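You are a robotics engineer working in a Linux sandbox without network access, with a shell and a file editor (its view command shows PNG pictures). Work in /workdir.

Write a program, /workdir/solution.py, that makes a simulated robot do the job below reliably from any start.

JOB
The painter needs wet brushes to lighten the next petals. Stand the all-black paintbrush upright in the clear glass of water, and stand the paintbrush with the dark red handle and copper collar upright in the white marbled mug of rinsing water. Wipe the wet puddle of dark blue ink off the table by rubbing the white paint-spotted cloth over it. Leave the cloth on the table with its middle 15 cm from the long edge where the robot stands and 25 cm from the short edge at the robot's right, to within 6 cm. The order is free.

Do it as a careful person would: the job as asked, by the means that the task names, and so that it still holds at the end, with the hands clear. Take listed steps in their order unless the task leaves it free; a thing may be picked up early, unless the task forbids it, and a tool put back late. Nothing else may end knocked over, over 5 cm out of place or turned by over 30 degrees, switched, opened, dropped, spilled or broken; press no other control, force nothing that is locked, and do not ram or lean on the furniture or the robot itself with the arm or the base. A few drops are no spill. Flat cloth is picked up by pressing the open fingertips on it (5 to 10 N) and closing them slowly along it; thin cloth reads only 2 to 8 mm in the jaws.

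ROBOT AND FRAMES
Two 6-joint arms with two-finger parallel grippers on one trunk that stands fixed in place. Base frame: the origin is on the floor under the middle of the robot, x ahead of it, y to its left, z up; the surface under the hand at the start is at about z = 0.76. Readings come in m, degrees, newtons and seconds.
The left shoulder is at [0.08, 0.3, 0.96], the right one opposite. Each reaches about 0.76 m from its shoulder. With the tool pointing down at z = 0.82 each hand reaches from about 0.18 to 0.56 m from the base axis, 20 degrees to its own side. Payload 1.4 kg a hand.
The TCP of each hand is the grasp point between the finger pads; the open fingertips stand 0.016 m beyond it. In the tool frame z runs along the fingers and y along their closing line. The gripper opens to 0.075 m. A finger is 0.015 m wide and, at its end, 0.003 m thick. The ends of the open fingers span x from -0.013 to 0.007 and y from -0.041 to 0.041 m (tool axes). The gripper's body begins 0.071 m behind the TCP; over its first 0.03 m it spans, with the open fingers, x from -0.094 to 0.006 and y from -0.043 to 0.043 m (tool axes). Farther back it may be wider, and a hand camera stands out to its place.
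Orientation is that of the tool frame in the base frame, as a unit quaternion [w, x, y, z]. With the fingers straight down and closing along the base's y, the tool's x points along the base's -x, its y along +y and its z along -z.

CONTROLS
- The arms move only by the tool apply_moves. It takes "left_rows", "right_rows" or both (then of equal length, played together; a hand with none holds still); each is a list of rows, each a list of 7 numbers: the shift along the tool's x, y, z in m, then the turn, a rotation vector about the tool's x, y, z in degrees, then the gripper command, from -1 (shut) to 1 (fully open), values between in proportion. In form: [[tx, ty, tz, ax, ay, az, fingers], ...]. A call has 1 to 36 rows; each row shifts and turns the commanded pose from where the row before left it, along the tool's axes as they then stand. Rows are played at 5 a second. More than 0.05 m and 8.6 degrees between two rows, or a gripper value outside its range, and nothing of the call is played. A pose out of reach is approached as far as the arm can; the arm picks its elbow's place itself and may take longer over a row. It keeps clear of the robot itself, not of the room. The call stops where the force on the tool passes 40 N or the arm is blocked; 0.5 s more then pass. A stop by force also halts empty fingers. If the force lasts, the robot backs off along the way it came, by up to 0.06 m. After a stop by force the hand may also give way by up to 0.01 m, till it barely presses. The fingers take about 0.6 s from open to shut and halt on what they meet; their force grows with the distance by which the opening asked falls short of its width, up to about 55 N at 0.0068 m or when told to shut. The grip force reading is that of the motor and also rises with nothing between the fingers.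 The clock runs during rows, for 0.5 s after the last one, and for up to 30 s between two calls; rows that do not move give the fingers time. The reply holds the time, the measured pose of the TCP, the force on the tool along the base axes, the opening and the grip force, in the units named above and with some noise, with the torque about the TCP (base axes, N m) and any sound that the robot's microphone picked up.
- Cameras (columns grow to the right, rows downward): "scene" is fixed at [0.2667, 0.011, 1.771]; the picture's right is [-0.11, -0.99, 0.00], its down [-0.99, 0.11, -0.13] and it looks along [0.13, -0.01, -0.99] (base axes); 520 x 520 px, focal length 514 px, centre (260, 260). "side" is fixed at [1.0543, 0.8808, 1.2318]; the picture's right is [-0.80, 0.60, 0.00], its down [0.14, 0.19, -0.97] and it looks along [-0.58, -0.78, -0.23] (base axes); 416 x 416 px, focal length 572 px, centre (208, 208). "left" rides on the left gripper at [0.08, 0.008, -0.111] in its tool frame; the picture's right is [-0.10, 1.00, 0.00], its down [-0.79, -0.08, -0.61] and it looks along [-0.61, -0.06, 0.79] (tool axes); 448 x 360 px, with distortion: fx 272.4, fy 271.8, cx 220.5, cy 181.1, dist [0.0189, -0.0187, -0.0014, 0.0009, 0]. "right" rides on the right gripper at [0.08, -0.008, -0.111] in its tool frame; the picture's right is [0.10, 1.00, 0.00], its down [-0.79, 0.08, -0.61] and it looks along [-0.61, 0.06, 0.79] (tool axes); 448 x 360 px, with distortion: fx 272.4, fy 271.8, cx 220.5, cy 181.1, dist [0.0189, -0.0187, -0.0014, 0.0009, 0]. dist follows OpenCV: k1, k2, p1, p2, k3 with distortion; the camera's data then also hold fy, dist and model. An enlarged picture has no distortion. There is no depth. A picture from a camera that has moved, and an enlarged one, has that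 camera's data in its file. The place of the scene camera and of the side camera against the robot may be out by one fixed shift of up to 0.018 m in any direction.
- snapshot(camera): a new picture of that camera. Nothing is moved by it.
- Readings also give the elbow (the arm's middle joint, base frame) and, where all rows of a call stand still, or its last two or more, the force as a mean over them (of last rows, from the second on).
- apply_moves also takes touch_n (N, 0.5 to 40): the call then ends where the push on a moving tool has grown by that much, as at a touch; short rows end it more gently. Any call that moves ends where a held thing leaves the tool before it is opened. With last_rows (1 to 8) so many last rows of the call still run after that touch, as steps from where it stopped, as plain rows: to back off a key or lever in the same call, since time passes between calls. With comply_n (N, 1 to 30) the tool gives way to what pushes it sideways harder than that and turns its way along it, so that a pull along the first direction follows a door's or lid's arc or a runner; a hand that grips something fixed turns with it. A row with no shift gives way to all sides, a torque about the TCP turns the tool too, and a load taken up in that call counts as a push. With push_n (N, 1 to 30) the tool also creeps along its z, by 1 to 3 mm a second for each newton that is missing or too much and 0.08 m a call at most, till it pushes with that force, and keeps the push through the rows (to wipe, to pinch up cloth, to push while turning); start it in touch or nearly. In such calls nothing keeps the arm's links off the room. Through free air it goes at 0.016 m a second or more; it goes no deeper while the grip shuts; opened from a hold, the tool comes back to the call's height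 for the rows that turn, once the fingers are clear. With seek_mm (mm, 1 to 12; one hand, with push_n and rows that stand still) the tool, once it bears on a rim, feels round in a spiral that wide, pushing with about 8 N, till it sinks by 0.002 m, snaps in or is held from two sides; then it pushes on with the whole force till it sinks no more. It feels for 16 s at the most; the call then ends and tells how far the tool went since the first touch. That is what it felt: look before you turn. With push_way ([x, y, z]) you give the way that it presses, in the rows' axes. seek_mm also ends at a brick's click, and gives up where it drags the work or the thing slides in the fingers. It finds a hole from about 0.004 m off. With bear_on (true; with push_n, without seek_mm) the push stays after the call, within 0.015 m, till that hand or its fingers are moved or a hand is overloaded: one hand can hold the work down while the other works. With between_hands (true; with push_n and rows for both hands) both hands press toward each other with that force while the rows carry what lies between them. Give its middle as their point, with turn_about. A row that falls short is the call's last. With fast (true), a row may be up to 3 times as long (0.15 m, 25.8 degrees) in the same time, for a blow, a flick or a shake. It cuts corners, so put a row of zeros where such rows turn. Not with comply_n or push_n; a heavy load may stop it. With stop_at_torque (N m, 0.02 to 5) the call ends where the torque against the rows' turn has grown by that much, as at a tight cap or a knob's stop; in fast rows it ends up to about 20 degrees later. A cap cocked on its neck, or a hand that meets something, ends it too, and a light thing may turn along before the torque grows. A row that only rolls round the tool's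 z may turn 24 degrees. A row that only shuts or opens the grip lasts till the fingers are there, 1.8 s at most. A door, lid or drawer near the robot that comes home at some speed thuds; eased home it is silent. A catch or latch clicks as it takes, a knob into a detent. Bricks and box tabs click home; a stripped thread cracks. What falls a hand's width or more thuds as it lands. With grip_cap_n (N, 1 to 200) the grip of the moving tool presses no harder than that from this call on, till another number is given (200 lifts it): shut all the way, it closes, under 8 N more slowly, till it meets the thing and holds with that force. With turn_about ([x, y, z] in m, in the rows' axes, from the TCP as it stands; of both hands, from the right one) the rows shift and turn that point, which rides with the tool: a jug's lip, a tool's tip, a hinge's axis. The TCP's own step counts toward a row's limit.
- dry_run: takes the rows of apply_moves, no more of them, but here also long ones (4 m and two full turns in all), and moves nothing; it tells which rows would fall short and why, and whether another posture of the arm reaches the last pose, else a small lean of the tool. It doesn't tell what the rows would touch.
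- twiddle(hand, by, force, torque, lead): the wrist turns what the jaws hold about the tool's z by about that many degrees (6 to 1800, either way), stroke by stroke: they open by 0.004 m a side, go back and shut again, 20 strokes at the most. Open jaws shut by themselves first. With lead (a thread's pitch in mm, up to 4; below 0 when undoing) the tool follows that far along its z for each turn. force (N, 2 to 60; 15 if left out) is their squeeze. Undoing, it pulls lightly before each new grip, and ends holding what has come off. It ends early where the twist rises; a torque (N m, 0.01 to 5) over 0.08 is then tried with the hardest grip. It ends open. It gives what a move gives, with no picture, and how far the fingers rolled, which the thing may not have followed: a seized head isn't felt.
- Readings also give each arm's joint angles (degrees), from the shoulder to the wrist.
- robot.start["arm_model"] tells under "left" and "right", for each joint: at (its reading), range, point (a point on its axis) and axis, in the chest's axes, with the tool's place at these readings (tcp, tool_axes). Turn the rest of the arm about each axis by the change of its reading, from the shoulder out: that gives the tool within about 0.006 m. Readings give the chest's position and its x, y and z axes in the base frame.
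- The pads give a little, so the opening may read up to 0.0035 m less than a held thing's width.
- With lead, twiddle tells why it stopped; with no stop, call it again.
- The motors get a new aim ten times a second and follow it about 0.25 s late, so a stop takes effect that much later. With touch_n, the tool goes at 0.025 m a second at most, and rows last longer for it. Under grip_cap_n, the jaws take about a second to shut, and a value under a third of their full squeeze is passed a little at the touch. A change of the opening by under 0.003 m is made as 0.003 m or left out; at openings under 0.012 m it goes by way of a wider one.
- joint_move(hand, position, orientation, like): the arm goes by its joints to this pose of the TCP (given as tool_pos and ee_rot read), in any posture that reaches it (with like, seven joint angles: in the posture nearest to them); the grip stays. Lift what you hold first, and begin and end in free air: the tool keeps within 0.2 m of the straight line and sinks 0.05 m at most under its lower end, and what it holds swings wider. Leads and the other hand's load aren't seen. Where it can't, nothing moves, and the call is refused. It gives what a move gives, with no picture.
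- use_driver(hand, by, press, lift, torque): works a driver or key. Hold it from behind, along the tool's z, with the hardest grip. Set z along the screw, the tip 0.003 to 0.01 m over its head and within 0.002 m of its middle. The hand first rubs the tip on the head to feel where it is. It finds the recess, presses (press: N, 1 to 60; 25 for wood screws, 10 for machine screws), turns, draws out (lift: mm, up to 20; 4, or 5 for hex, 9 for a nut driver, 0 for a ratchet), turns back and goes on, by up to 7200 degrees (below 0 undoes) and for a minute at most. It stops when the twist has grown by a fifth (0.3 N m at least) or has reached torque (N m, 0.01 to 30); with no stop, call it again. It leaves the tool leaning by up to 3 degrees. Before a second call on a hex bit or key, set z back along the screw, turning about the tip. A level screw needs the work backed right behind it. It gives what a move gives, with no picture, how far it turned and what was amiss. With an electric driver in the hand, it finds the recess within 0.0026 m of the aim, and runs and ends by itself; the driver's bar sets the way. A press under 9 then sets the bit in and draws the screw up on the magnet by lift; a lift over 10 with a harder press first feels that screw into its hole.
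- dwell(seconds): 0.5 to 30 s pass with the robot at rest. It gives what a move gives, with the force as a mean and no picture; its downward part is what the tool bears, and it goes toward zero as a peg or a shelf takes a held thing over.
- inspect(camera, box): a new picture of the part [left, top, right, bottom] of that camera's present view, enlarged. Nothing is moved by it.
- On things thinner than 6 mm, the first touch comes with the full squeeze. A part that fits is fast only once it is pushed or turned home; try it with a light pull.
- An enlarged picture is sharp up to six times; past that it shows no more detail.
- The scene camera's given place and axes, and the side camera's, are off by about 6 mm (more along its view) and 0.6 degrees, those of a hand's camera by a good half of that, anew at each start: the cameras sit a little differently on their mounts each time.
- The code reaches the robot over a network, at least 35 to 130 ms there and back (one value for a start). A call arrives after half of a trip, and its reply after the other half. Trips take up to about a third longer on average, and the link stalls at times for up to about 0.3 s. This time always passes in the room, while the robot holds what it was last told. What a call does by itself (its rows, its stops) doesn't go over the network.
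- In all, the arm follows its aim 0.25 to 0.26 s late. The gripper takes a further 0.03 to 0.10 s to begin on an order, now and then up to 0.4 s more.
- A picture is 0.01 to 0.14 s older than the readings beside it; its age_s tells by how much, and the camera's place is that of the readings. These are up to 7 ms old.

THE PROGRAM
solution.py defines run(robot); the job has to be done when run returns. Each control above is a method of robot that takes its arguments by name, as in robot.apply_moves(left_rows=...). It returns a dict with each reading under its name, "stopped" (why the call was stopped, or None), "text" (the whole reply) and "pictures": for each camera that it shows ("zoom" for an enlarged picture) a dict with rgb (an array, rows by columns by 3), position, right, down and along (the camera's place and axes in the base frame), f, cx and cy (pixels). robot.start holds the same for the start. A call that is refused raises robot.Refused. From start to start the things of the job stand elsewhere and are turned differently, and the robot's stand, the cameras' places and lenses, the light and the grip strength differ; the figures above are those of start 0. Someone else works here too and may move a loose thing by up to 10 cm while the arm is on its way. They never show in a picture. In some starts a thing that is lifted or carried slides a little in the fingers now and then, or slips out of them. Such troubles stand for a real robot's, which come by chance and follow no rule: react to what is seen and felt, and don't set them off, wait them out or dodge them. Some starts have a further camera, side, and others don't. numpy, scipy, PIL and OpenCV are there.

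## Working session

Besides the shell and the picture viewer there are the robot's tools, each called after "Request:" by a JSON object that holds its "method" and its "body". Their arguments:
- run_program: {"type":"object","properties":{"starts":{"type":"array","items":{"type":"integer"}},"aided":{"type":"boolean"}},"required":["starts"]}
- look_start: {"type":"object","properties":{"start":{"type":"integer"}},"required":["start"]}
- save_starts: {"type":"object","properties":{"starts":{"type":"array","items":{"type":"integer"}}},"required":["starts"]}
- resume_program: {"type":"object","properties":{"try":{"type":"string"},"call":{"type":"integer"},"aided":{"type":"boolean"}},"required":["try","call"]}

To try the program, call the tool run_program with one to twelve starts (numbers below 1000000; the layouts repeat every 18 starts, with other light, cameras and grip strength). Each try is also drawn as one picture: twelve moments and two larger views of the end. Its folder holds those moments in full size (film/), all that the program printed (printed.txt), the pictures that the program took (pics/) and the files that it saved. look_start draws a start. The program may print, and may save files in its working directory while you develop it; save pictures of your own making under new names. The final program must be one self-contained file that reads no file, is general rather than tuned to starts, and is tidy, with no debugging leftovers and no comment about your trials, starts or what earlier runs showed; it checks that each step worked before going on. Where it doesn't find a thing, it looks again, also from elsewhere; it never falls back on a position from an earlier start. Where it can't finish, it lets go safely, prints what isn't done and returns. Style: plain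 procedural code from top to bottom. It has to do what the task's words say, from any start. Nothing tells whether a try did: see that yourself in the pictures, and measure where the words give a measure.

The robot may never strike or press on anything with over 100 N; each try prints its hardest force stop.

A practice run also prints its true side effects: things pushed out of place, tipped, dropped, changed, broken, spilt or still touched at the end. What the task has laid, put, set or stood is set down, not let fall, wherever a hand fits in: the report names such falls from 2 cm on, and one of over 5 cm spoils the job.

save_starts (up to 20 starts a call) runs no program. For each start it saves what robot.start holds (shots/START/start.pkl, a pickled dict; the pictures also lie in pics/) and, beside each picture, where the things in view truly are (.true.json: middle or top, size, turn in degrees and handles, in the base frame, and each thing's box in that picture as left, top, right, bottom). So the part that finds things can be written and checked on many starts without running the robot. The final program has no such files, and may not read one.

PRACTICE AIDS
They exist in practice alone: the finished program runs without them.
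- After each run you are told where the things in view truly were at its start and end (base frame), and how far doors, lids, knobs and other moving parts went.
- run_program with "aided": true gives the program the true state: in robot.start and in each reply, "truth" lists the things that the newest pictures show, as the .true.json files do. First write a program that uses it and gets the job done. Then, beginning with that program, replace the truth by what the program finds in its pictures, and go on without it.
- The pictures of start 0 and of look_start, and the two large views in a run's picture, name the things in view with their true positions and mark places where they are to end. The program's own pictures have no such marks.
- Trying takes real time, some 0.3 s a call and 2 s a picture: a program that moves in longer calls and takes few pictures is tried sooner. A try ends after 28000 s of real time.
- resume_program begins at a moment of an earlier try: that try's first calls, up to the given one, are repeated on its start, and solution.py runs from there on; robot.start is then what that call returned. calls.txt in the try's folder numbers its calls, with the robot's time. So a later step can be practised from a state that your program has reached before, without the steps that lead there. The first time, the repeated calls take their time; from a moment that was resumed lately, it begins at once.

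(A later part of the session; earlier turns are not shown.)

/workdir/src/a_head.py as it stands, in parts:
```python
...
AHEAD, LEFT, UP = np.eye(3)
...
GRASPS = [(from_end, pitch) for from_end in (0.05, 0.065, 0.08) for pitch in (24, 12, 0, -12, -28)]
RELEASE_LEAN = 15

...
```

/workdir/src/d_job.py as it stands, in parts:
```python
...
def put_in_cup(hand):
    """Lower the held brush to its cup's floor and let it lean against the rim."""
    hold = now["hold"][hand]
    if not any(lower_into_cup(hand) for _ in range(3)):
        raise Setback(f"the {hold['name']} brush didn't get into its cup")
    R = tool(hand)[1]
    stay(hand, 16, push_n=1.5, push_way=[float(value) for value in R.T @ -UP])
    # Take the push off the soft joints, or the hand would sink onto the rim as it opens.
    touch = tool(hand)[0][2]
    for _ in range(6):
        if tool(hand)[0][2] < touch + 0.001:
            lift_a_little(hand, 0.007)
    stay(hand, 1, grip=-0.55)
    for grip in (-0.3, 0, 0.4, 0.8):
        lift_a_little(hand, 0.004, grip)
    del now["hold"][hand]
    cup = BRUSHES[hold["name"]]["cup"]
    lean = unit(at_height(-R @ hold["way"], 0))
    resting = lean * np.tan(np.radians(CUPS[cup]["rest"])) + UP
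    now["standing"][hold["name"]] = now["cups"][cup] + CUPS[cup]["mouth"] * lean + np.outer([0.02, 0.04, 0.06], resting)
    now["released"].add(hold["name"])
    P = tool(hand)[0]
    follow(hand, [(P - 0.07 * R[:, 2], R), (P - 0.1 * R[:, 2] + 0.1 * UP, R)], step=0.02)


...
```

```bash
cd /workdir && cat src/b_see.py; cat build.py src/z_dev.py
```

```text
# ---------------------------------------------------------------- pictures

def project(pic, points):
    d = np.asarray(points) - pic["position"]
    depth = np.maximum(d @ pic["along"], 1e-3)
    x, y = d @ pic["right"] / depth, d @ pic["down"] / depth
    if "dist" in pic:
        k1, k2, p1, p2, k3 = pic["dist"]
        r2 = np.minimum(x * x + y * y, 1.6)
        gain = 1 + r2 * (k1 + r2 * (k2 + r2 * k3))
        x, y = (x * gain + 2 * p1 * x * y + p2 * (r2 + 2 * x * x),
                y * gain + 2 * p2 * x * y + p1 * (r2 + 2 * y * y))
    return np.stack([pic["cx"] + pic["f"] * x - 0.5, pic["cy"] + pic.get("fy", pic["f"]) * y - 0.5], -1)


def sample(pic, points, image=None):
    """What the picture shows at a two-dimensional array of points; zero outside it."""
    image = pic["rgb"] if image is None else image
    uv = np.clip(project(pic, points), -5, 5000).astype(np.float32)
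    inside = (uv >= 0).all(-1) & (uv[..., 0] <= image.shape[1] - 1) & (uv[..., 1] <= image.shape[0] - 1)
    values = cv2.remap(image.astype(np.float32), uv[..., 0], uv[..., 1], cv2.INTER_LINEAR)
    values[~inside] = 0
    return values


def plane_grid(centre, half, step, way=AHEAD):
    """Level grid of points round a centre; its first index runs along the given way."""
    along, across = (np.arange(-round(h / step), round(h / step) + 1) * step for h in np.broadcast_to(half, 2))
    return centre + along[:, None, None] * way + across[None, :, None] * np.cross(UP, way)


def work_grid(z, step):
    return plane_grid(np.array([0.48, -0.06, z]), (0.40, 0.52), step)


def disc(radius):
    size = 2 * max(1, round(radius)) + 1
    return cv2.getStructuringElement(cv2.MORPH_ELLIPSE, (size, size))


def ring_mean(image, inner, outer):
    n = int(outer) + 2
    r = np.hypot(*np.mgrid[-n:n + 1, -n:n + 1])
    kernel = np.clip(np.minimum(r - inner, outer - r) + 0.5, 0, 1).astype(np.float32)
    return cv2.filter2D(image.astype(np.float32), -1, kernel / kernel.sum(), borderType=cv2.BORDER_REPLICATE)


def whitened(view):
    """The view with the table's typical colour scaled to one."""
    grey = view.mean(-1)
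    pale = view[grey >= max(0.62 * np.percentile(grey, 92), 1)]
    return view / np.median(pale, axis=0) if len(pale) else view


def thin_darkness(view, radius):
    """How much darker than their pale surroundings the things narrower than twice the radius are."""
    low = view.min(-1)
    round_it = cv2.morphologyEx(cv2.GaussianBlur(low, (0, 0), 0.6), cv2.MORPH_CLOSE, disc(radius))
    return np.clip(1 - low / np.maximum(round_it, 1e-3), 0, 1) * (round_it > 0.45)


def find_cup(pic, name, near=None, within=0.035):
    """Middle of the cup's rim, or None: the mug is known by its dark water, the glass by its rim."""
    cup = CUPS[name]
    z = cup["rim"] - (0.015 if name == "mug" else 0)
    step = 0.002 if near is None else 0.001
    grid = work_grid(z, step) if near is None else plane_grid(at_height(near, z), within + 0.055, step)
    view = whitened(sample(pic, grid))
    seen = ndimage.binary_erosion(view.max(-1) > 0, iterations=2)

    def ring(image, inner, outer):
        radii = inner * cup["mouth"] / step, outer * cup["mouth"] / step
        return ring_mean(image * seen, *radii) / np.maximum(ring_mean(seen, *radii), 0.1)

    blueness = view[..., 1:].min(-1) - view[..., 0]
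    if name == "mug":
        dark = ramp(view.max(-1), 0.52, 0.40)
        score = 0.6 * ring(dark, -1, 0.8) + 0.4 * ring(dark, 0.8, 0.95) - 0.7 * ring(dark, 1.05, 1.35)
        score -= ring(ramp(blueness, 0.04, 0.08), -1, 1.35)
    else:
        line = ramp(thin_darkness(view, 0.004 / step), 0.06, 0.22)
        score = ring(line, 0.98, 1.02) - 0.5 * ring(line, 1.15, 1.3) - 0.5 * ring(line, -1, 0.6)
        water = ramp(blueness, 0.02, 0.06) * (view[..., 1] > 0.45)
        score *= 0.4 + 0.6 * ramp(ring(water, -1, 0.8), 0.05, 0.35)
    score[ring_mean(seen, -1, 1.35 * cup["mouth"] / step) < (0.9 if near is None else 0.6)] = 0
    if near is not None:
        score[norm(grid - at_height(near, z)) > within] = 0
    best = peak(score)
    DEBUG(name, score[best])
    return at_height(grid[best], cup["rim"]) if score[best] > {"mug": 0.55, "glass": 0.35}[name] else None


def still_there(before, after, middle, half):
    """Whether the outlines round a point are the same in two pictures, as far as both show them."""
    grid = plane_grid(middle, half, 0.001)
    views = [sample(pic, grid).mean(-1) for pic in (before, after)]
    seen = ndimage.binary_erosion((views[0] > 0) & (views[1] > 0), iterations=6)
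    a, b = ((cv2.GaussianBlur(view, (0, 0), 1.5) - cv2.GaussianBlur(view, (0, 0), 3))[seen] for view in views)
    DEBUG("still", seen.mean(), a @ a, a @ b / max(a @ a, 1))
    return a @ a < 3000 or a @ b > 0.3 * (a @ a)


def dark_lines(pic, count):
    """The most brush-like straight dark lines on the table, as (middle, direction)."""
    step = 0.002
    grid = work_grid(LYING, step)
    dark = ramp(thin_darkness(whitened(sample(pic, grid)), 0.008 / step), 0.2, 0.5).astype(np.float32)
    angles = np.arange(0, 180, 1.5)
    scores = []
    n = round(0.09 / step)
    i, j = np.mgrid[-n:n + 1, -n:n + 1] * step
    for c, s, _ in heading(angles):
        side = np.abs(j * c - i * s)
        span = np.abs(i * c + j * s) <= 0.09
        core = span * np.clip(1.2 - side / step, 0, 1)
        flank = span * (side > 0.008) * (side < 0.016)
        scores.append(cv2.filter2D(dark, -1, (core / core.sum() - flank / flank.sum()).astype(np.float32)))
    best, which = np.max(scores, 0) * (arm_distance(grid) < 0.64), np.argmax(scores, 0)
    lines = []
    while len(lines) < count and best.max() > 0.4:
        k = peak(best)
        way, offset = heading(angles[which[k]]), grid - grid[k]
        lines.append((grid[k], way))
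        best[(np.abs(offset @ way) < 0.14) & (np.abs(offset @ np.cross(UP, way)) < 0.014)] = 0
    return lines


def fit_line(pic, middle, way, span, shift, swing):
    """The dark line that best fits within a sideways shift and a swing of the given one."""
    step = 0.001
    grid = plane_grid(middle, (span, shift + span * np.tan(np.radians(swing)) + 0.02), step, way)
    dark = ramp(thin_darkness(whitened(sample(pic, grid)), 0.008 / step), 0.2, 0.6)
    dark = cv2.GaussianBlur(dark.astype(np.float32), (0, 0), 2.0)
    rows = np.arange(dark.shape[0])
    shifts = np.arange(-shift, shift, step / 2)
    slopes = np.tan(np.radians(np.arange(-swing, swing + 0.1, 0.5)))
    columns = dark.shape[1] // 2 + shifts[:, None, None] / step + slopes[:, None] * (rows - len(rows) // 2)
    score = ndimage.map_coordinates(dark, [np.broadcast_to(rows, columns.shape), columns], order=1).mean(-1)
    a, b = peak(score)
    across = np.cross(UP, way)
    return middle + shifts[a] * across, unit(way + slopes[b] * across), float(score[a, b])


def measure_line(pic, middle, way):
    """Ends of the dark streak through a point, and its looks for each millimetre from end to end."""
    step = 0.001
    grid = plane_grid(middle, (0.22, 0.03), step, way)
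    view = whitened(sample(pic, grid))
    mid, axis = len(grid) // 2, grid.shape[1] // 2
    sides = view[:, axis - 13:axis - 4].min(-1), view[:, axis + 5:axis + 14].min(-1)
    palest = np.sort([side.max(1) for side in sides], 0)
    flank = palest[1].clip(1e-3)
    dark = np.clip(1 - view[:, axis - 7:axis + 8].min(-1) / flank[:, None], 0, 1)
    present = (dark[:, 5:-5].max(1) > 0.38) & (palest[0] > 0.55 * flank) & (flank > 0.5)
    parts, count = ndimage.label(ndimage.binary_closing(present, np.ones(9)))
    if count == 0:
        return None
    weight = np.exp(-np.abs(np.arange(len(parts)) - mid) * step / 0.04)
    run = np.flatnonzero(parts == 1 + np.argmax(ndimage.sum(weight, parts, np.arange(1, count + 1))))
    core = view[run, axis - 2:axis + 3].mean(1)
    return {"back": grid[run[0], axis], "front": grid[run[-1], axis],
            "width": (dark[run] > 0.75 * dark[run].max(1, keepdims=True).clip(0.6)).sum(1) * step, "darkness": dark[run].max(1),
            "free": palest[0, run] > 0.72 * flank[run],
            "redness": (core[:, 0] - core[:, 1:].mean(1)) / flank[run].clip(0.5)}


def read_brush(pic, middle, way):
    """Which brush lies along this line: (name, handle's end, direction to the bristles), or None."""
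    middle, way, _ = fit_line(pic, middle, way, 0.08, 0.006, 3)
    line = measure_line(pic, middle, way)
    if line is None or not 0.16 < norm(line["front"] - line["back"]) < 0.225:
        return None
    redness, width = line["redness"], line["width"]
    copper = redness[18:55].mean(), redness[-55:-18].mean()
    ends = width[:18].mean(), width[-18:].mean()
    DEBUG("line", middle, norm(line["front"] - line["back"]), line["free"].mean(), np.median(line["darkness"]), copper, np.median(width), ends, np.median(redness))
    if line["free"].mean() < 0.55 or np.median(line["darkness"]) < 0.78:
        return None
    if np.median(redness) > 0.02 and max(copper) > 0.065:
        name, forward = "red", copper[1] > copper[0]
    elif 0.0045 < np.median(width) < 0.0135 and min(ends) < 0.55 * max(ends):
        name, forward = "black", ends[1] < ends[0]
    else:
        return None
    way = way if forward else -way
    return name, (line["front"] + line["back"] - BRUSHES[name]["length"] * way) / 2, way


def find_handle(pic, end, way, within):
    """The handle's end and direction in a hand camera's picture, if they are about as expected."""
    middle, way, fit = fit_line(pic, end + 0.055 * way, way, 0.04, within, 9)
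    line = measure_line(pic, middle, way)
    DEBUG("handle", fit, line and (line["back"] - end, bearing(way), np.median(line["redness"]), np.median(line["width"])))
    if fit < 0.45 or line is None or abs((line["back"] - end) @ way) > within + 0.005:
        return None
    return line["back"], way


def streaks(pic, near):
    """Two images: of the thin dark things at the distance of a point, and of all dark things."""
    view = whitened(pic["rgb"].astype(np.float32))
    scale = pic["f"] / norm(near - pic["position"])
    thin = ramp(thin_darkness(view, 0.007 * scale), 0.15, 0.45)
    return cv2.GaussianBlur(thin, (0, 0), 0.0008 * scale), ramp(view.min(-1), 0.55, 0.42)


def along_view(pic, points, plane_point, normal=UP):
    """Where the camera's rays through the points meet a plane."""
    rays = points - pic["position"]
    return pic["position"] + rays * ((plane_point - pic["position"]) @ normal / (rays @ normal))[..., None]


def find_held_brush(pic, grip, tip):
    """Where a brush that should run from grip to tip is seen to be gripped and to end, or None."""
    toward = unit(pic["position"] - tip)
    start = along_view(pic, grip, tip, toward)
    way, length = unit(tip - start), norm(tip - start)
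    shifts, swings = combinations(np.arange(-0.026, 0.027, 0.002), np.arange(-42, 43, 1.5))
    starts = start + shifts[:, None] * np.cross(toward, way)
    steps = np.arange(0, length + 0.06, 0.001)
    lines = starts[:, None] + steps[:, None] * (turn(toward, swings) @ way)[:, None]
    thin, dark = (sample(pic, lines, image) for image in streaks(pic, tip))
    either = np.maximum(thin, dark)
    shaft = ndimage.uniform_filter1d(thin, 31, axis=1, origin=15, mode="constant")
    beyond = ndimage.uniform_filter1d(either, 11, axis=1, origin=-5)
    joined = np.cumsum(either, 1) / np.arange(1, len(steps) + 1)
    score = (shaft + joined) / 2 - beyond - 4 * norm(lines - tip)
    score[:, -12:] = 0
    best = peak(score)
    DEBUG("held", score[best], shaft[best], joined[best], beyond[best], length, shifts[best[0]], swings[best[0]], steps[best[1]] - length)
    if score[best] < 0.35:
        return None
    seen_tip = lines[best]
    seen_grip = seen_tip - length * unit(seen_tip - starts[best[0]])
    return along_view(pic, seen_grip, grip), along_view(pic, seen_tip, tip)


def find_standing_brush(pic, name, rim):
    """Points along the part of the brush that sticks out of its cup, or None."""
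    cup = CUPS[BRUSHES[name]["cup"]]
    places, skews, leans = combinations(range(0, 360, 3), range(-24, 25, 6), cup["rest"] + np.array([-14, -7, 0, 5]))
    lean = np.radians(leans)[:, None]
    axes = heading(places + skews) * np.sin(lean) + UP * np.cos(lean)
    out = BRUSHES[name]["firm"] - (cup["rim"] - cup["floor"]) / np.cos(lean)
    feet = rim + (cup["mouth"] - 0.004) * heading(places)
    lines = feet[:, None] + np.linspace(0.1, 0.9, 40)[:, None] * (out * axes)[:, None]
    thin, dark = (sample(pic, lines, image) for image in streaks(pic, rim))
    telling = np.maximum(thin, 1 - dark)
    flat = along_view(pic, lines, rim)
    telling *= np.abs(norm(flat - rim) - cup["mouth"] - 0.001) > 0.004
    seen = norm(flat[:, -1] - flat[:, 0]) * (thin * telling).mean(1)
    score = (thin * telling).sum(1) / telling.sum(1).clip(1) * ramp(seen, 0.005, 0.03)
    best = score.argmax()
    DEBUG("standing", name, score[best], seen[best], places[best], skews[best], leans[best])
    return feet[best] + np.linspace(0.25, 1, 4)[:, None] * out[best] * axes[best] if score[best] > 0.65 else None


def bare_table(pic):
    """Mask, on the work grid, of what looks like bare table."""
    view = whitened(sample(pic, work_grid(TABLE, MAP_STEP)))
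    return (view.min(-1) > 0.55) & (thin_darkness(view, 0.008 / MAP_STEP) < 0.2)


def inkiness(view, step):
    """Mask of what is dark blue against the pale table round it."""
    grey = cv2.GaussianBlur(view.mean(-1), (0, 0), 0.001 / step)
    table = cv2.morphologyEx(grey, cv2.MORPH_CLOSE, np.ones((round(0.09 / step),) * 2, np.uint8))
    shade = cv2.GaussianBlur(view, (0, 0), 0.0008 / step) / np.maximum(table, 0.3)[..., None]
    red, green, blue = shade[..., 0], shade[..., 1], shade[..., 2]
    return (red < 0.68) & (red > 0.15) & (blue > 1.17 * red) & (blue > 1.12 * green) & (blue < 0.85) & (red < 1.07 * green)


def find_puddle(pic):
    """Points of the largest patch of ink, or None."""
    step = 0.002
    grid = work_grid(TABLE, step)
    view = whitened(sample(pic, grid))
    ink = cv2.morphologyEx(inkiness(view, step).astype(np.uint8), cv2.MORPH_CLOSE, disc(2))
    parts, count = ndimage.label(cv2.morphologyEx(ink, cv2.MORPH_OPEN, disc(0.008 / step)))
    best, most = None, 0.0008 / step ** 2
    for k in range(1, count + 1):
        part = (parts == k).astype(np.uint8)
        border = (cv2.dilate(part, disc(5)) - cv2.dilate(part, disc(3))) > 0
        size = part.sum() * (view[border].min(-1) > 0.65).mean() ** 2
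        if size > most and np.median(view[part > 0][:, 2]) > 0.36:
            best, most = grid[part > 0], size
    return best


def ink_left(pic, puddle):
    """Points where the puddle was that still look like ink."""
    step = 0.001
    middle = puddle.mean(0)
    grid = plane_grid(middle, 0.10, step)
    ink = inkiness(whitened(sample(pic, grid)), step).astype(np.uint8)
    reach = norm(puddle - middle).max() + 0.015
    return grid[(cv2.morphologyEx(ink, cv2.MORPH_OPEN, np.ones((2, 2), np.uint8)) > 0)
                & (norm(grid - middle) < reach)]


def cloth_outline(pic, inside):
    """Middle of the closed outline round a point along which the picture darkens outward, and how clearly."""
    angles, radii = np.arange(0, 360, 5.0), np.arange(0.025, 0.15, 0.001)
    light = sample(pic, inside + heading(angles)[:, None] * radii[:, None]).max(-1)
    light = ndimage.gaussian_filter1d(light, 1.0, axis=1)
    drop = np.clip((light[:, :-6] - light[:, 6:]) / max(np.median(light[:, :20]), 1), 0, 0.12)
    jumps = np.abs(np.subtract.outer(*[np.arange(drop.shape[1])] * 2))
    total, steps = drop[0], []
    for k in range(1, 3 * len(angles)):
        options = total - 0.0012 * jumps ** 2
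        steps.append(options.argmax(1))
        total = options.max(1) + drop[k % len(angles)]
    path = [total.argmax()]
    for step in steps[::-1]:
        path.append(step[path[-1]])
    lap = np.array(path[::-1][len(angles):2 * len(angles)])
    radius = radii[lap + 3]
    middle = inside + 2 / 3 * np.average(heading(angles) * radius[:, None], axis=0, weights=radius ** 2)
    DEBUG("outline", inside, middle, np.sqrt((radius ** 2).mean()), drop[np.arange(len(lap)), lap].mean())
    return middle, drop[np.arange(len(lap)), lap].mean()


def find_cloth(pic):
    """Middle of the cloth, known by small paint spots on white and then traced by its outline; or None."""
    step = 0.002
    grid = work_grid(TABLE + 0.005, step)
    view = whitened(sample(pic, grid))
    soft = cv2.GaussianBlur(view, (0, 0), 0.8)
    ground = cv2.medianBlur((soft * 128).clip(0, 255).astype(np.uint8), 17) / 128
    tint = soft / np.maximum(ground, 0.1)
    spotted = (np.ptp(tint, axis=-1) > 0.06) & (ground.min(-1) > 0.7) & (soft.max(-1) > 0.6)
    spotted &= cv2.dilate((view.max(-1) < 0.5).astype(np.uint8), disc(0.008 / step)) == 0
    parts, count = ndimage.label(spotted)
    area = ndimage.sum(spotted, parts, np.arange(count + 1))[parts]
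    votes = (spotted & (area >= 2) & (area < 0.0005 / step ** 2)) / np.maximum(area, 1) ** 0.7
    radius = 0.06 / step
    score = ring_mean(votes, -1, radius) * np.pi * radius ** 2
    score *= ramp(ring_mean(votes * (tint[..., 1] > tint[..., 2] + 0.04), -1, radius) * np.pi * radius ** 2, -0.3, 0.5)
    score *= ramp(ring_mean(np.ptp(soft, axis=-1) > 0.22, -1, radius), 0.06, 0.02)
    score *= ramp(ring_mean(view.max(-1) < 0.5, -1, radius), 0.12, 0.03)
    score *= ramp(arm_distance(grid), 0.58, 0.5)
    if now["cloth"] is not None:
        score *= 0.3 + 0.7 * ramp(norm(grid - now["cloth"]), 0.25, 0.15)
    best = peak(score)
    DEBUG("cloth spots", grid[best], score[best], score[norm(grid - grid[best]) > 0.16].max())
    if score[best] < 3:
        return None
    middle = np.average(grid, axis=(0, 1), weights=np.dstack([votes * (norm(grid - grid[best]) < 0.07)] * 3))
    for _ in range(2):
        middle, clearness = cloth_outline(pic, middle)
    return at_height(middle, TABLE) if clearness > 0.04 else None


def find_edge(pic, inside, outward):
    """The table's edge beyond a point on it, as (point on the edge, outward normal), or None."""
    step = 0.002
    grid = plane_grid(at_height(inside, TABLE) + 0.22 * outward, (0.26, 0.55), step, outward)
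    view = sample(pic, grid)
    seen = view.max(-1) > 0
    grey = cv2.GaussianBlur(whitened(view).mean(-1), (0, 0), 0.7)
    bright = ndimage.minimum_filter1d(grey, 9, axis=0)
    dim = ndimage.maximum_filter1d(grey, 9, axis=0)
    before, after = np.roll(bright, 6, 0), np.roll(dim, -6, 0)
    edge = (before > 0.66) & (after < 0.82 * before) & np.roll(seen, -12, 0) & (ndimage.uniform_filter1d(grey, 25, 0) < 1.0)
    edge[:12] = edge[-12:] = False
    columns = np.arange(edge.shape[1])
    rows = np.arange(edge.shape[0])
    slopes = np.tan(np.radians(np.arange(-10, 10.1, 0.25)))
    lines = rows[:, None, None] + slopes[:, None] * (columns - len(columns) // 2)
    length = ndimage.map_coordinates(edge.astype(np.float32), [lines, np.broadcast_to(columns, lines.shape)], order=1).sum(-1)
    a, b = peak(ndimage.gaussian_filter1d(length, 1.0, axis=0))
    if length[a, b] * step < 0.2:
        return None
    return grid[a, len(columns) // 2], unit(outward - slopes[b] * np.cross(UP, outward))


import sys,re
s=''.join(open(f'src/{n}.py').read() for n in('a_head','b_see','c_move','d_job'))
if 'final' in sys.argv: s=''.join(l for l in s.splitlines(True) if not l.strip().startswith('DEBUG('))
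else:
    s+=open('src/z_dev.py').read()
    for f in sys.argv[1:]: s+=open(f).read()
open('solution.py','w').write(s); print(len(s.splitlines()),'lines')


_run = run
_log = []
def _fmt(v):
    if isinstance(v, (float, np.floating)): return f"{v:.4g}" if abs(v) < 0.1 else f"{v:.3g}"
    if isinstance(v, np.ndarray): return "[" + " ".join(_fmt(x) for x in v) + "]"
    if isinstance(v, (list, tuple)): return "(" + " ".join(_fmt(x) for x in v) + ")"
    if isinstance(v, dict): return "{" + " ".join(f"{k}:{_fmt(x)}" for k, x in v.items()) + "}"
    return str(v)
def DEBUG(*a):
    _log.append(f"{now.get('n', 0)}/{now['reply']['clock'] if 'reply' in now else 0}: " + " ".join(_fmt(x) for x in a))
class _Spy:
    def __init__(self, robot):
        self.r, self.start, self.Refused = robot, robot.start, robot.Refused
    def __getattr__(self, name):
        def call(**kw):
            out = getattr(self.r, name)(**kw)
            now['n'] = now.get('n', 0) + 1
            if name == 'apply_moves':
                h = 'left' if 'left_rows' in kw else 'right'
                DEBUG('  .', h[0], len(kw[h + '_rows']), [k for k in kw if 'rows' not in k], np.array(out[h + '_tool_pos']), out[h + '_ft_force'], out[h + '_grip_width'], np.round(out[h + '_joint angles']).astype(int), out['stopped'] or '')
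            for t in out.get('truth') or []:
                if any(w in t['name'] for w in ('round brush', 'mug', 'glass', 'cloth')): DEBUG('  T', t['name'][:9], t['centre'], t.get('yaw'), t.get('tilt'))
            return out
        return call
def run(robot):
    import time, traceback, builtins
    globals()['print'] = lambda *a: (DEBUG('PRINT', *a), builtins.print(*a))
    try:
        _run(_Spy(robot))
    except Exception:
        DEBUG(traceback.format_exc()); raise
    finally:
        open('log.txt', 'w').write("\n".join(_log) + "\n")
```

```bash
cd /workdir && python3 vlog.py runs/018_start577215 26 50 m; cat summ.py; cat vlog.py; ls runs | tail -30
```

```text
26/46.1:   . r 14 (push_n) [0.324 0.0749 0.785] (-1.8 -2.6 4.4) 0.0378 [64 45 0 91 40 102 -110]
27/49.5:   . r 8 (grip_cap_n) [0.327 0.0819 0.785] (-0.9 -1.8 4.5) 0.0053 [64 45 0 91 38 102 -110]
27/49.5:   T dark red  (0.374 0.058 0.764) -99 89
28/53.6:   . r 3 (grip_cap_n) [0.327 0.0821 0.785] (-1.1 2.9 5) 0.005 [64 45 0 91 38 102 -110]
28/54.8: hold {name:red end:[-0.05503 2.864e-19 0.00144] way:[0.978 -5.384e-18 0.208]} 0.005
29/54.8:   . r 5 () [0.304 0.0768 0.884] (2.3 3.5 -0.6) 0.0048 [66 38 0 79 63 101 -107]
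29/54.8:   T dark red  (0.35 0.051 0.861) -100 90
30/56.7:   . r 23 () [0.687 -0.0224 1.01] (-14.9 -4.5 -3.2) 0.0048 [20 59 0 31 25 73 2]
30/56.7:   T dark red  (0.681 -0.017 0.957) 122 159
31/62.1:   T dark red  (0.681 -0.017 0.959) 122 159
31/62.1: cup [-0.001 0.001 0]
31/62.1: held 0.87 0.902 0.979 0.01615 0.103 -0.006 1.5 0.01324
31/62.1: offsets [-0.01271 0.006354 0] [-0.01394 0.004483 0]
32/62.1:   . r 1 () [0.687 -0.0216 1.04] (-6.3 -2.5 -0.4) 0.0048 [20 63 0 20 32 73 2]
32/62.1:   T dark red  (0.679 -0.017 0.977) 122 160
33/63.1:   . r 6 () [0.656 0.0496 1.02] (3.6 1.4 -0.1) 0.0048 [28 64 0 19 32 80 5]
33/63.1:   T dark red  (0.649 0.05 0.961) 121 158
34/64.7:   . r 2 () [0.651 0.062 1.03] (-2.5 -2 -0.1) 0.0048 [29 64 0 18 32 82 6]
34/64.7:   T dark red  (0.644 0.062 0.964) 121 159
35/65.6:   . r 1 () [0.647 0.0693 1.02] (0.3 -0.2 -0.7) 0.0048 [30 67 0 14 34 82 6]
35/65.6:   T dark red  (0.644 0.069 0.971) 122 160
36/66.3: still 0.689 3.27e+05 0.989
37/66.3:   . r 10 () [0.633 0.0812 0.91] (2.9 2 -0.4) 0.0048 [32 57 0 60 -3 83 7]
37/66.3:   T dark red  (0.629 0.081 0.855) 109 153
37/66.3:   T marbled m (0.599 0.097 0.808) 88 1
38/69.0: still 0.222 1.61e+05 0.562
39/69.0:   . r 16 (push_n push_way) [0.635 0.0834 0.902] (-1.5 -1.5 3.1) 0.0048 [32 58 0 62 -8 83 7]
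39/69.0:   T dark red  (0.633 0.083 0.849) 108 155
39/69.0:   T marbled m (0.602 0.097 0.809) 89 5
40/72.8:   . r 1 () [0.635 0.0844 0.903] (-0.4 0.5 0.8) 0.0048 [32 58 0 62 -8 83 7]
41/73.5:   . r 1 () [0.635 0.0839 0.903] (-0.7 -0.5 1.8) 0.0168 [32 58 0 62 -8 83 7]
41/73.5:   T dark red  (0.624 0.08 0.852) 97 148
41/73.5:   T marbled m (0.596 0.096 0.807) 89 0
42/74.5:   . r 1 () [0.635 0.0824 0.901] (-2.3 -1.9 0.6) 0.0258 [32 58 0 62 -8 84 7]
42/74.5:   T dark red  (0.624 0.08 0.852) 98 147
43/75.2:   . r 1 () [0.633 0.081 0.898] (-3.1 -2 -1.2) 0.0378 [32 58 0 62 -7 84 7]
43/75.2:   T dark red  (0.624 0.08 0.853) 98 147
44/76.5:   . r 1 () [0.633 0.0803 0.897] (-2.7 -2.2 -0.7) 0.0527 [32 58 0 62 -6 84 7]
45/77.2:   . r 1 () [0.632 0.0798 0.898] (-3 -0.9 -1.5) 0.0678 [32 58 0 62 -5 84 7]
46/78.4:   . r 10 () [0.561 0.0243 1.03] (-0.9 -0.3 -2.5) 0.0678 [30 28 0 81 5 83 6]
48/82.0:   . r 3 () [0.561 0.0244 1.03] (-0.4 0.8 -1.5) 0.0678 [30 28 0 81 5 83 6]
49/83.2:   . r 1 () [0.562 0.0242 1.06] (-4.7 -1.9 -4.8) 0.0678 [30 28 0 74 12 83 6]
50/83.9:   . r 29 () [0.219 -0.57 0.995] (4.7 -5.8 3.1) 0.0748 [-60 11 0 88 73 89 0]
import sys,re,glob,numpy as np
for d in sorted(glob.glob(sys.argv[1]+'*'),key=lambda d:int(d.split('start')[1])):
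    L=open(d+'/log.txt').read().splitlines()
    print('==',d,[l.split('JOB ')[1] for l in L if 'JOB' in l],[l[:60] for l in L if 'PRINT' in l])
    last={}; ev=[]
    for l in L:
        m=re.match(r'(\d+)/.*  T (marbled m|water gla) \((.*)\) (\S+) (\S+)',l)
        if m:
            v=(m.group(3),m.group(4),m.group(5))
            if m.group(2) in last and last[m.group(2)]!=v: ev.append(f"{m.group(1)}:{m.group(2)[:5]}{v}")
            last[m.group(2)]=v
    if ev: print('   ',' '.join(ev)[:400].replace("'",""))
    f=lambda key,n:[' '.join(l.split(key)[1].split()[:n]) for l in L if key in l]
    print('    held',f(': held ',1),'off',[np.round(np.array(re.findall(r'\[(.*?)\]',l)[1].split(),float)[:2]*1000).astype(int).tolist() for l in L if 'offsets' in l],'still',[l.split()[-1] for l in L if ': still' in l],'pinch',f('pinch ',1),'st',[l.split()[3] for l in L if ': standing' in l and 'plan' not in l],'plan',[l.split(']')[1].split()[2] for l in L if 'pick plan' in l])
import sys,re
f=sys.argv[1]; a=int(sys.argv[2]) if len(sys.argv)>2 else 0; b=int(sys.argv[3]) if len(sys.argv)>3 else 9999
moves='m' in sys.argv[4:]
last={}
for l in open(f+'/log.txt'):
    m=re.match(r'(\d+)/',l)
    if not m: print(l,end=''); continue
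    n=int(m.group(1)); l=l.rstrip()
    if '  T ' in l:
        k=l.split('  T ')[1][:9]; v=l.split('  T ')[1][9:]
        if last.get(k)==v: continue
        last[k]=v
        if not moves and k[:4] not in('marb','wate'): continue
    elif '  . ' in l:
        if not moves: continue
    elif any(w in l for w in(' line ','outline',': mug',': glass','cloth spots')): continue
    elif 'standing plan' in l and 'p' not in sys.argv[4:]: continue
    if a<=n<=b: print(l[:200])
015_start10
015_start11
015_start12
015_start13
015_start14
015_start15
015_start16
015_start17
016_start101
016_start202
016_start303
016_start404
016_start505
016_start606
016_start707
016_start808
017_start0
017_start2
017_start5
017_start7
018_start1234
018_start13579
018_start161803
018_start2345
018_start24680
018_start271828
018_start31415
018_start577215
018_start86420
018_start999983
```

```bash
cd /workdir && cat > tmp/deepstat.py <<'EOF'
import sys,re,glob,numpy as np
for pre in sys.argv[1:]:
  for d in sorted(glob.glob('runs/'+pre+'*'),key=lambda d:int(d.split('start')[1])):
    try: L=open(d+'/log.txt').read().splitlines()
    except: continue
    T={};job=None;plan=None;first={}
    for i,l in enumerate(L):
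        m=re.match(r'(\d+)/.*  T (.{9}) \((.*)\) (\S+) (\S+)',l)
        if m:
            T[m.group(2)[:5]]=(np.array(m.group(3).split(),float),m.group(5)); first.setdefault(m.group(2)[:5],T[m.group(2)[:5]])
        if 'JOB' in l: job=l.split('JOB ')[1]
        if 'standing plan' in l: plan=l.split('plan ')[1].split()
        if 'offsets' in l: off=[np.array(x.split(),float)[:2] for x in re.findall(r'\[(.*?)\]',l)]; hov=None; states=[]
        if ': still' in l and job in('red','black'):
            states.append(dict(T))
        if 'push_way' in l and job in('red','black'):
            cupk='marbl' if job=='red' else 'water'
            bk=[k for k in T if k not in('marbl','water') and 'clo' not in k and (k.startswith('dark')==(job=='red')) and not k.startswith('white')]
            cup=first[cupk][0]
            sh=np.array([0.06,-0.3 if plan[0]=='right' else 0.3])
            f=np.degrees(np.arctan2(*(cup[:2]-sh)[::-1]))+float(plan[3]); a=np.radians(f+float(plan[4]))
            u=np.array([np.cos(a),np.sin(a)]); v=np.array([-u[1],u[0]])
            s=''
            for st in states[-2:]:
                b,t=st[bk[0]]; o=(b-cup)[:2]
                s+=f" | along {o@u*1000:4.0f} across {o@v*1000:4.0f} dx {o[0]*1000:4.0f} dy {o[1]*1000:4.0f} z {b[2]:.3f} lean {180-float(t):3.0f} cup {st[cupk][1]}"
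            print(d[5:].ljust(16),job[:3],'sw',plan[3].rjust(3),'sd',plan[4].rjust(4),np.round(cup[:2],2),s)
EOF
python3 tmp/deepstat.py 015 018 | sort -k2,2 -s; grep -m8 "  T " runs/018_start577215/log.txt
```

```text
015_start10      bla sw  30 sd  -90 [ 0.56 -0.2 ]  | along   38 across    4 dx   28 dy  -26 z 0.985 lean  19 cup 0 | along   25 across    3 dx   18 dy  -17 z 0.893 lean  19 cup 0
015_start11      bla sw  30 sd  -90 [ 0.68 -0.07]  | along   21 across    0 dx   16 dy  -13 z 0.980 lean  24 cup 0 | along   30 across    3 dx   25 dy  -17 z 0.882 lean  25 cup 0
015_start12      bla sw   0 sd  -65 [ 0.58 -0.15]  | along   39 across   12 dx   35 dy  -22 z 0.969 lean  20 cup 0 | along   27 across    7 dx   23 dy  -16 z 0.879 lean  20 cup 0
015_start13      bla sw  15 sd  -90 [ 0.68 -0.09]  | along   37 across   -6 dx   15 dy  -34 z 0.987 lean  19 cup 0 | along   21 across   -5 dx    7 dy  -20 z 0.897 lean  19 cup 0
015_start14      bla sw  15 sd  -65 [ 0.67 -0.06]  | along   46 across   14 dx   47 dy  -10 z 0.962 lean  20 cup 0 | along   33 across   10 dx   34 dy   -7 z 0.873 lean  19 cup 0
015_start15      bla sw  30 sd    0 [ 0.52 -0.24]  | along   26 across   -3 dx   23 dy   13 z 0.982 lean  16 cup 0 | along   16 across   -4 dx   15 dy    6 z 0.884 lean  16 cup 0
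015_start16      bla sw   0 sd  -65 [ 0.55 -0.19]  | along   43 across   -0 dx   26 dy  -34 z 0.976 lean  20 cup 0 | along   25 across    4 dx   19 dy  -17 z 0.885 lean  20 cup 0
015_start17      bla sw  15 sd  -90 [ 0.54 -0.07]  | along   31 across   -4 dx   17 dy  -26 z 0.987 lean  17 cup 0 | along   16 across   -4 dx    7 dy  -15 z 0.892 lean  18 cup 0
015_start10      red sw -15 sd   90 [ 0.73 -0.05]  | along   41 across   -1 dx   -3 dy   41 z 0.979 lean  20 cup 0 | along   25 across    2 dx   -4 dy   25 z 0.863 lean  20 cup 0
015_start11      red sw   0 sd  -65 [0.65 0.07]  | along   22 across    3 dx   20 dy  -10 z 0.987 lean  25 cup 0 | along   18 across   17 dx   24 dy    4 z 0.857 lean  25 cup 0
015_start12      red sw  15 sd  -35 [0.54 0.08]  | along   30 across   15 dx   24 dy   24 z 0.970 lean  24 cup 0 | along   14 across    6 dx   11 dy   10 z 0.847 lean  26 cup 0
015_start13      red sw  30 sd  -35 [0.53 0.05]  | along   22 across  -23 dx   31 dy   -8 z 0.986 lean  17 cup 0 | along    1 across  -21 dx   12 dy  -17 z 0.863 lean  17 cup 0
015_start14      red sw -30 sd   65 [0.56 0.07]  | along   56 across   10 dx    8 dy   56 z 0.964 lean  26 cup 0 | along   32 across    7 dx    3 dy   33 z 0.846 lean  28 cup 1
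015_start15      red sw  15 sd  -35 [0.48 0.07]  | along   55 across   -4 dx   53 dy   16 z 0.977 lean  18 cup 0 | along   37 across  -10 dx   38 dy    4 z 0.864 lean  17 cup 0
015_start16      red sw  15 sd  -35 [0.59 0.02]  | along   36 across    3 dx   35 dy   10 z 0.984 lean  22 cup 0 | along   12 across    7 dx   10 dy    9 z 0.859 lean  23 cup 0
015_start17      red sw -15 sd   65 [0.62 0.04]  | along   41 across  -18 dx   24 dy   38 z 0.975 lean  19 cup 0 | along   18 across  -17 dx   19 dy   15 z 0.859 lean  19 cup 0
018_start1234    bla sw  15 sd  -90 [ 0.56 -0.2 ]  | along   36 across    1 dx   16 dy  -32 z 0.980 lean  15 cup 0 | along   22 across    3 dx   12 dy  -19 z 0.891 lean  16 cup 0
018_start2345    bla sw  45 sd  -35 [ 0.51 -0.16]  | along   15 across    6 dx   11 dy   12 z 1.000 lean  12 cup 0 | along    4 across   10 dx   -1 dy   11 z 0.911 lean  12 cup 0
018_start1234    red sw -15 sd  -90 [ 0.73 -0.05]  | along   21 across   -1 dx    1 dy  -21 z 0.985 lean  15 cup 0 | along    8 across   -6 dx   -5 dy   -9 z 0.856 lean  15 cup 0
018_start2345    red sw -15 sd   65 [0.49 0.02]  | along   14 across   -5 dx    6 dy   14 z 0.999 lean  16 cup 0 | along   -3 across   -8 dx    8 dy   -3 z 0.882 lean  15 cup 0
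018_start13579   bla sw  15 sd  -65 [ 0.68 -0.04]  | along   41 across    7 dx   39 dy  -13 z 0.974 lean  13 cup 0 | along   31 across    6 dx   30 dy   -9 z 0.882 lean  13 cup 0
018_start24680   bla sw   0 sd  -90 [ 0.66 -0.13]  | along   26 across    4 dx   11 dy  -24 z 0.979 lean  15 cup 0 | along   17 across    5 dx    9 dy  -15 z 0.886 lean  15 cup 0
018_start31415   bla sw  45 sd    0 [ 0.51 -0.16]  | along   22 across   10 dx    1 dy   24 z 1.000 lean  14 cup 0 | along    9 across   11 dx   -6 dy   13 z 0.908 lean  13 cup 0
018_start86420   bla sw  45 sd -110 [ 0.66 -0.13]  | along   27 across    5 dx   21 dy  -17 z 0.986 lean  16 cup 0 | along   21 across    1 dx   14 dy  -15 z 0.891 lean  16 cup 0
018_start13579   red sw  30 sd    0 [0.55 0.05]  | along   19 across    1 dx    7 dy   18 z 0.978 lean  17 cup 0 | along    1 across    7 dx   -6 dy    4 z 0.862 lean  18 cup 0
018_start24680   red sw  15 sd   65 [0.6  0.06]  | along   32 across   10 dx  -22 dy   25 z 0.978 lean  17 cup 0 | along   13 across    8 dx  -13 dy    9 z 0.865 lean  16 cup 0
018_start31415   red sw -30 sd   35 [0.49 0.02]  | along   23 across  -12 dx   25 dy    6 z 0.993 lean  15 cup 0 | along    7 across  -18 dx   17 dy   -9 z 0.870 lean  15 cup 0
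018_start86420   red sw  15 sd  -35 [0.6  0.06]  | along   26 across   -2 dx   26 dy    4 z 0.971 lean  19 cup 0 | along   10 across   -5 dx   11 dy   -2 z 0.864 lean  18 cup 0
018_start161803  bla sw  45 sd  -90 [ 0.55 -0.21]  | along   25 across    2 dx   22 dy  -13 z 0.991 lean  17 cup 0 | along   16 across   -1 dx   12 dy  -10 z 0.900 lean  17 cup 0
018_start271828  bla sw  30 sd  -90 [ 0.56 -0.2 ]  | along   35 across    3 dx   25 dy  -25 z 0.978 lean  17 cup 0 | along   27 across    3 dx   20 dy  -18 z 0.890 lean  16 cup 0
018_start577215  bla sw  15 sd  -65 [ 0.51 -0.13]  | along   42 across    1 dx   37 dy  -20 z 0.968 lean  20 cup 0 | along   30 across   -3 dx   25 dy  -17 z 0.875 lean  20 cup 0
018_start999983  bla sw  15 sd  -90 [ 0.68 -0.07]  | along   42 across    4 dx   28 dy  -32 z 0.971 lean  22 cup 0 | along   36 across    2 dx   22 dy  -28 z 0.884 lean  22 cup 0
018_start161803  red sw  15 sd  -65 [0.6  0.02]  | along   28 across   19 dx   33 dy    9 z 0.985 lean  19 cup 0 | along   11 across   14 dx   15 dy   10 z 0.867 lean  19 cup 0
018_start271828  red sw -15 sd  -90 [ 0.73 -0.05]  | along   24 across   18 dx   20 dy  -22 z 0.973 lean  15 cup 0 | along    7 across   14 dx   15 dy   -6 z 0.861 lean  16 cup 0
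018_start577215  red sw   0 sd  -35 [0.6 0.1]  | along   46 across  -29 dx   47 dy  -28 z 0.971 lean  20 cup 0 | along   32 across  -17 dx   32 dy  -16 z 0.855 lean  27 cup 1
018_start999983  red sw   0 sd  -65 [0.65 0.07]  | along   27 across    4 dx   25 dy  -12 z 0.975 lean  22 cup 0 | along   19 across   11 dx   22 dy   -1 z 0.854 lean  23 cup 0
1/0.0:   T black rou (0.326 0.12 0.764) -90 90
1/0.0:   T water gla (0.51 -0.13 0.806) -175 0
1/0.0:   T dark red  (0.371 0.05 0.764) -90 89
1/0.0:   T marbled m (0.597 0.097 0.807) 88 0
1/0.0:   T blotting  (0.363 -0.222 0.763) None None
2/1.1:   T black rou (0.326 0.12 0.764) -90 90
2/1.1:   T water gla (0.51 -0.13 0.806) -175 0
2/1.1:   T dark red  (0.371 0.05 0.764) -90 89
```

```bash
cd /workdir && python3 - <<'EOF'
import re
p='src/a_head.py'; s=open(p).read(); s=s.replace("RELEASE_LEAN = 15","RELEASE_LEAN = 12"); open(p,'w').write(s)
p='src/d_job.py'; s=open(p).read()
s=s.replace("push_way=[float(value) for value in R.T @ -UP])","push_way=[float(value) for value in hold[\"way\"]])")
open(p,'w').write(s)
EOF
python3 build.py; grep -n "push_way" solution.py
```

```text
1226 lines
987:    stay(hand, 16, push_n=1.5, push_way=[float(value) for value in hold["way"]])
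```

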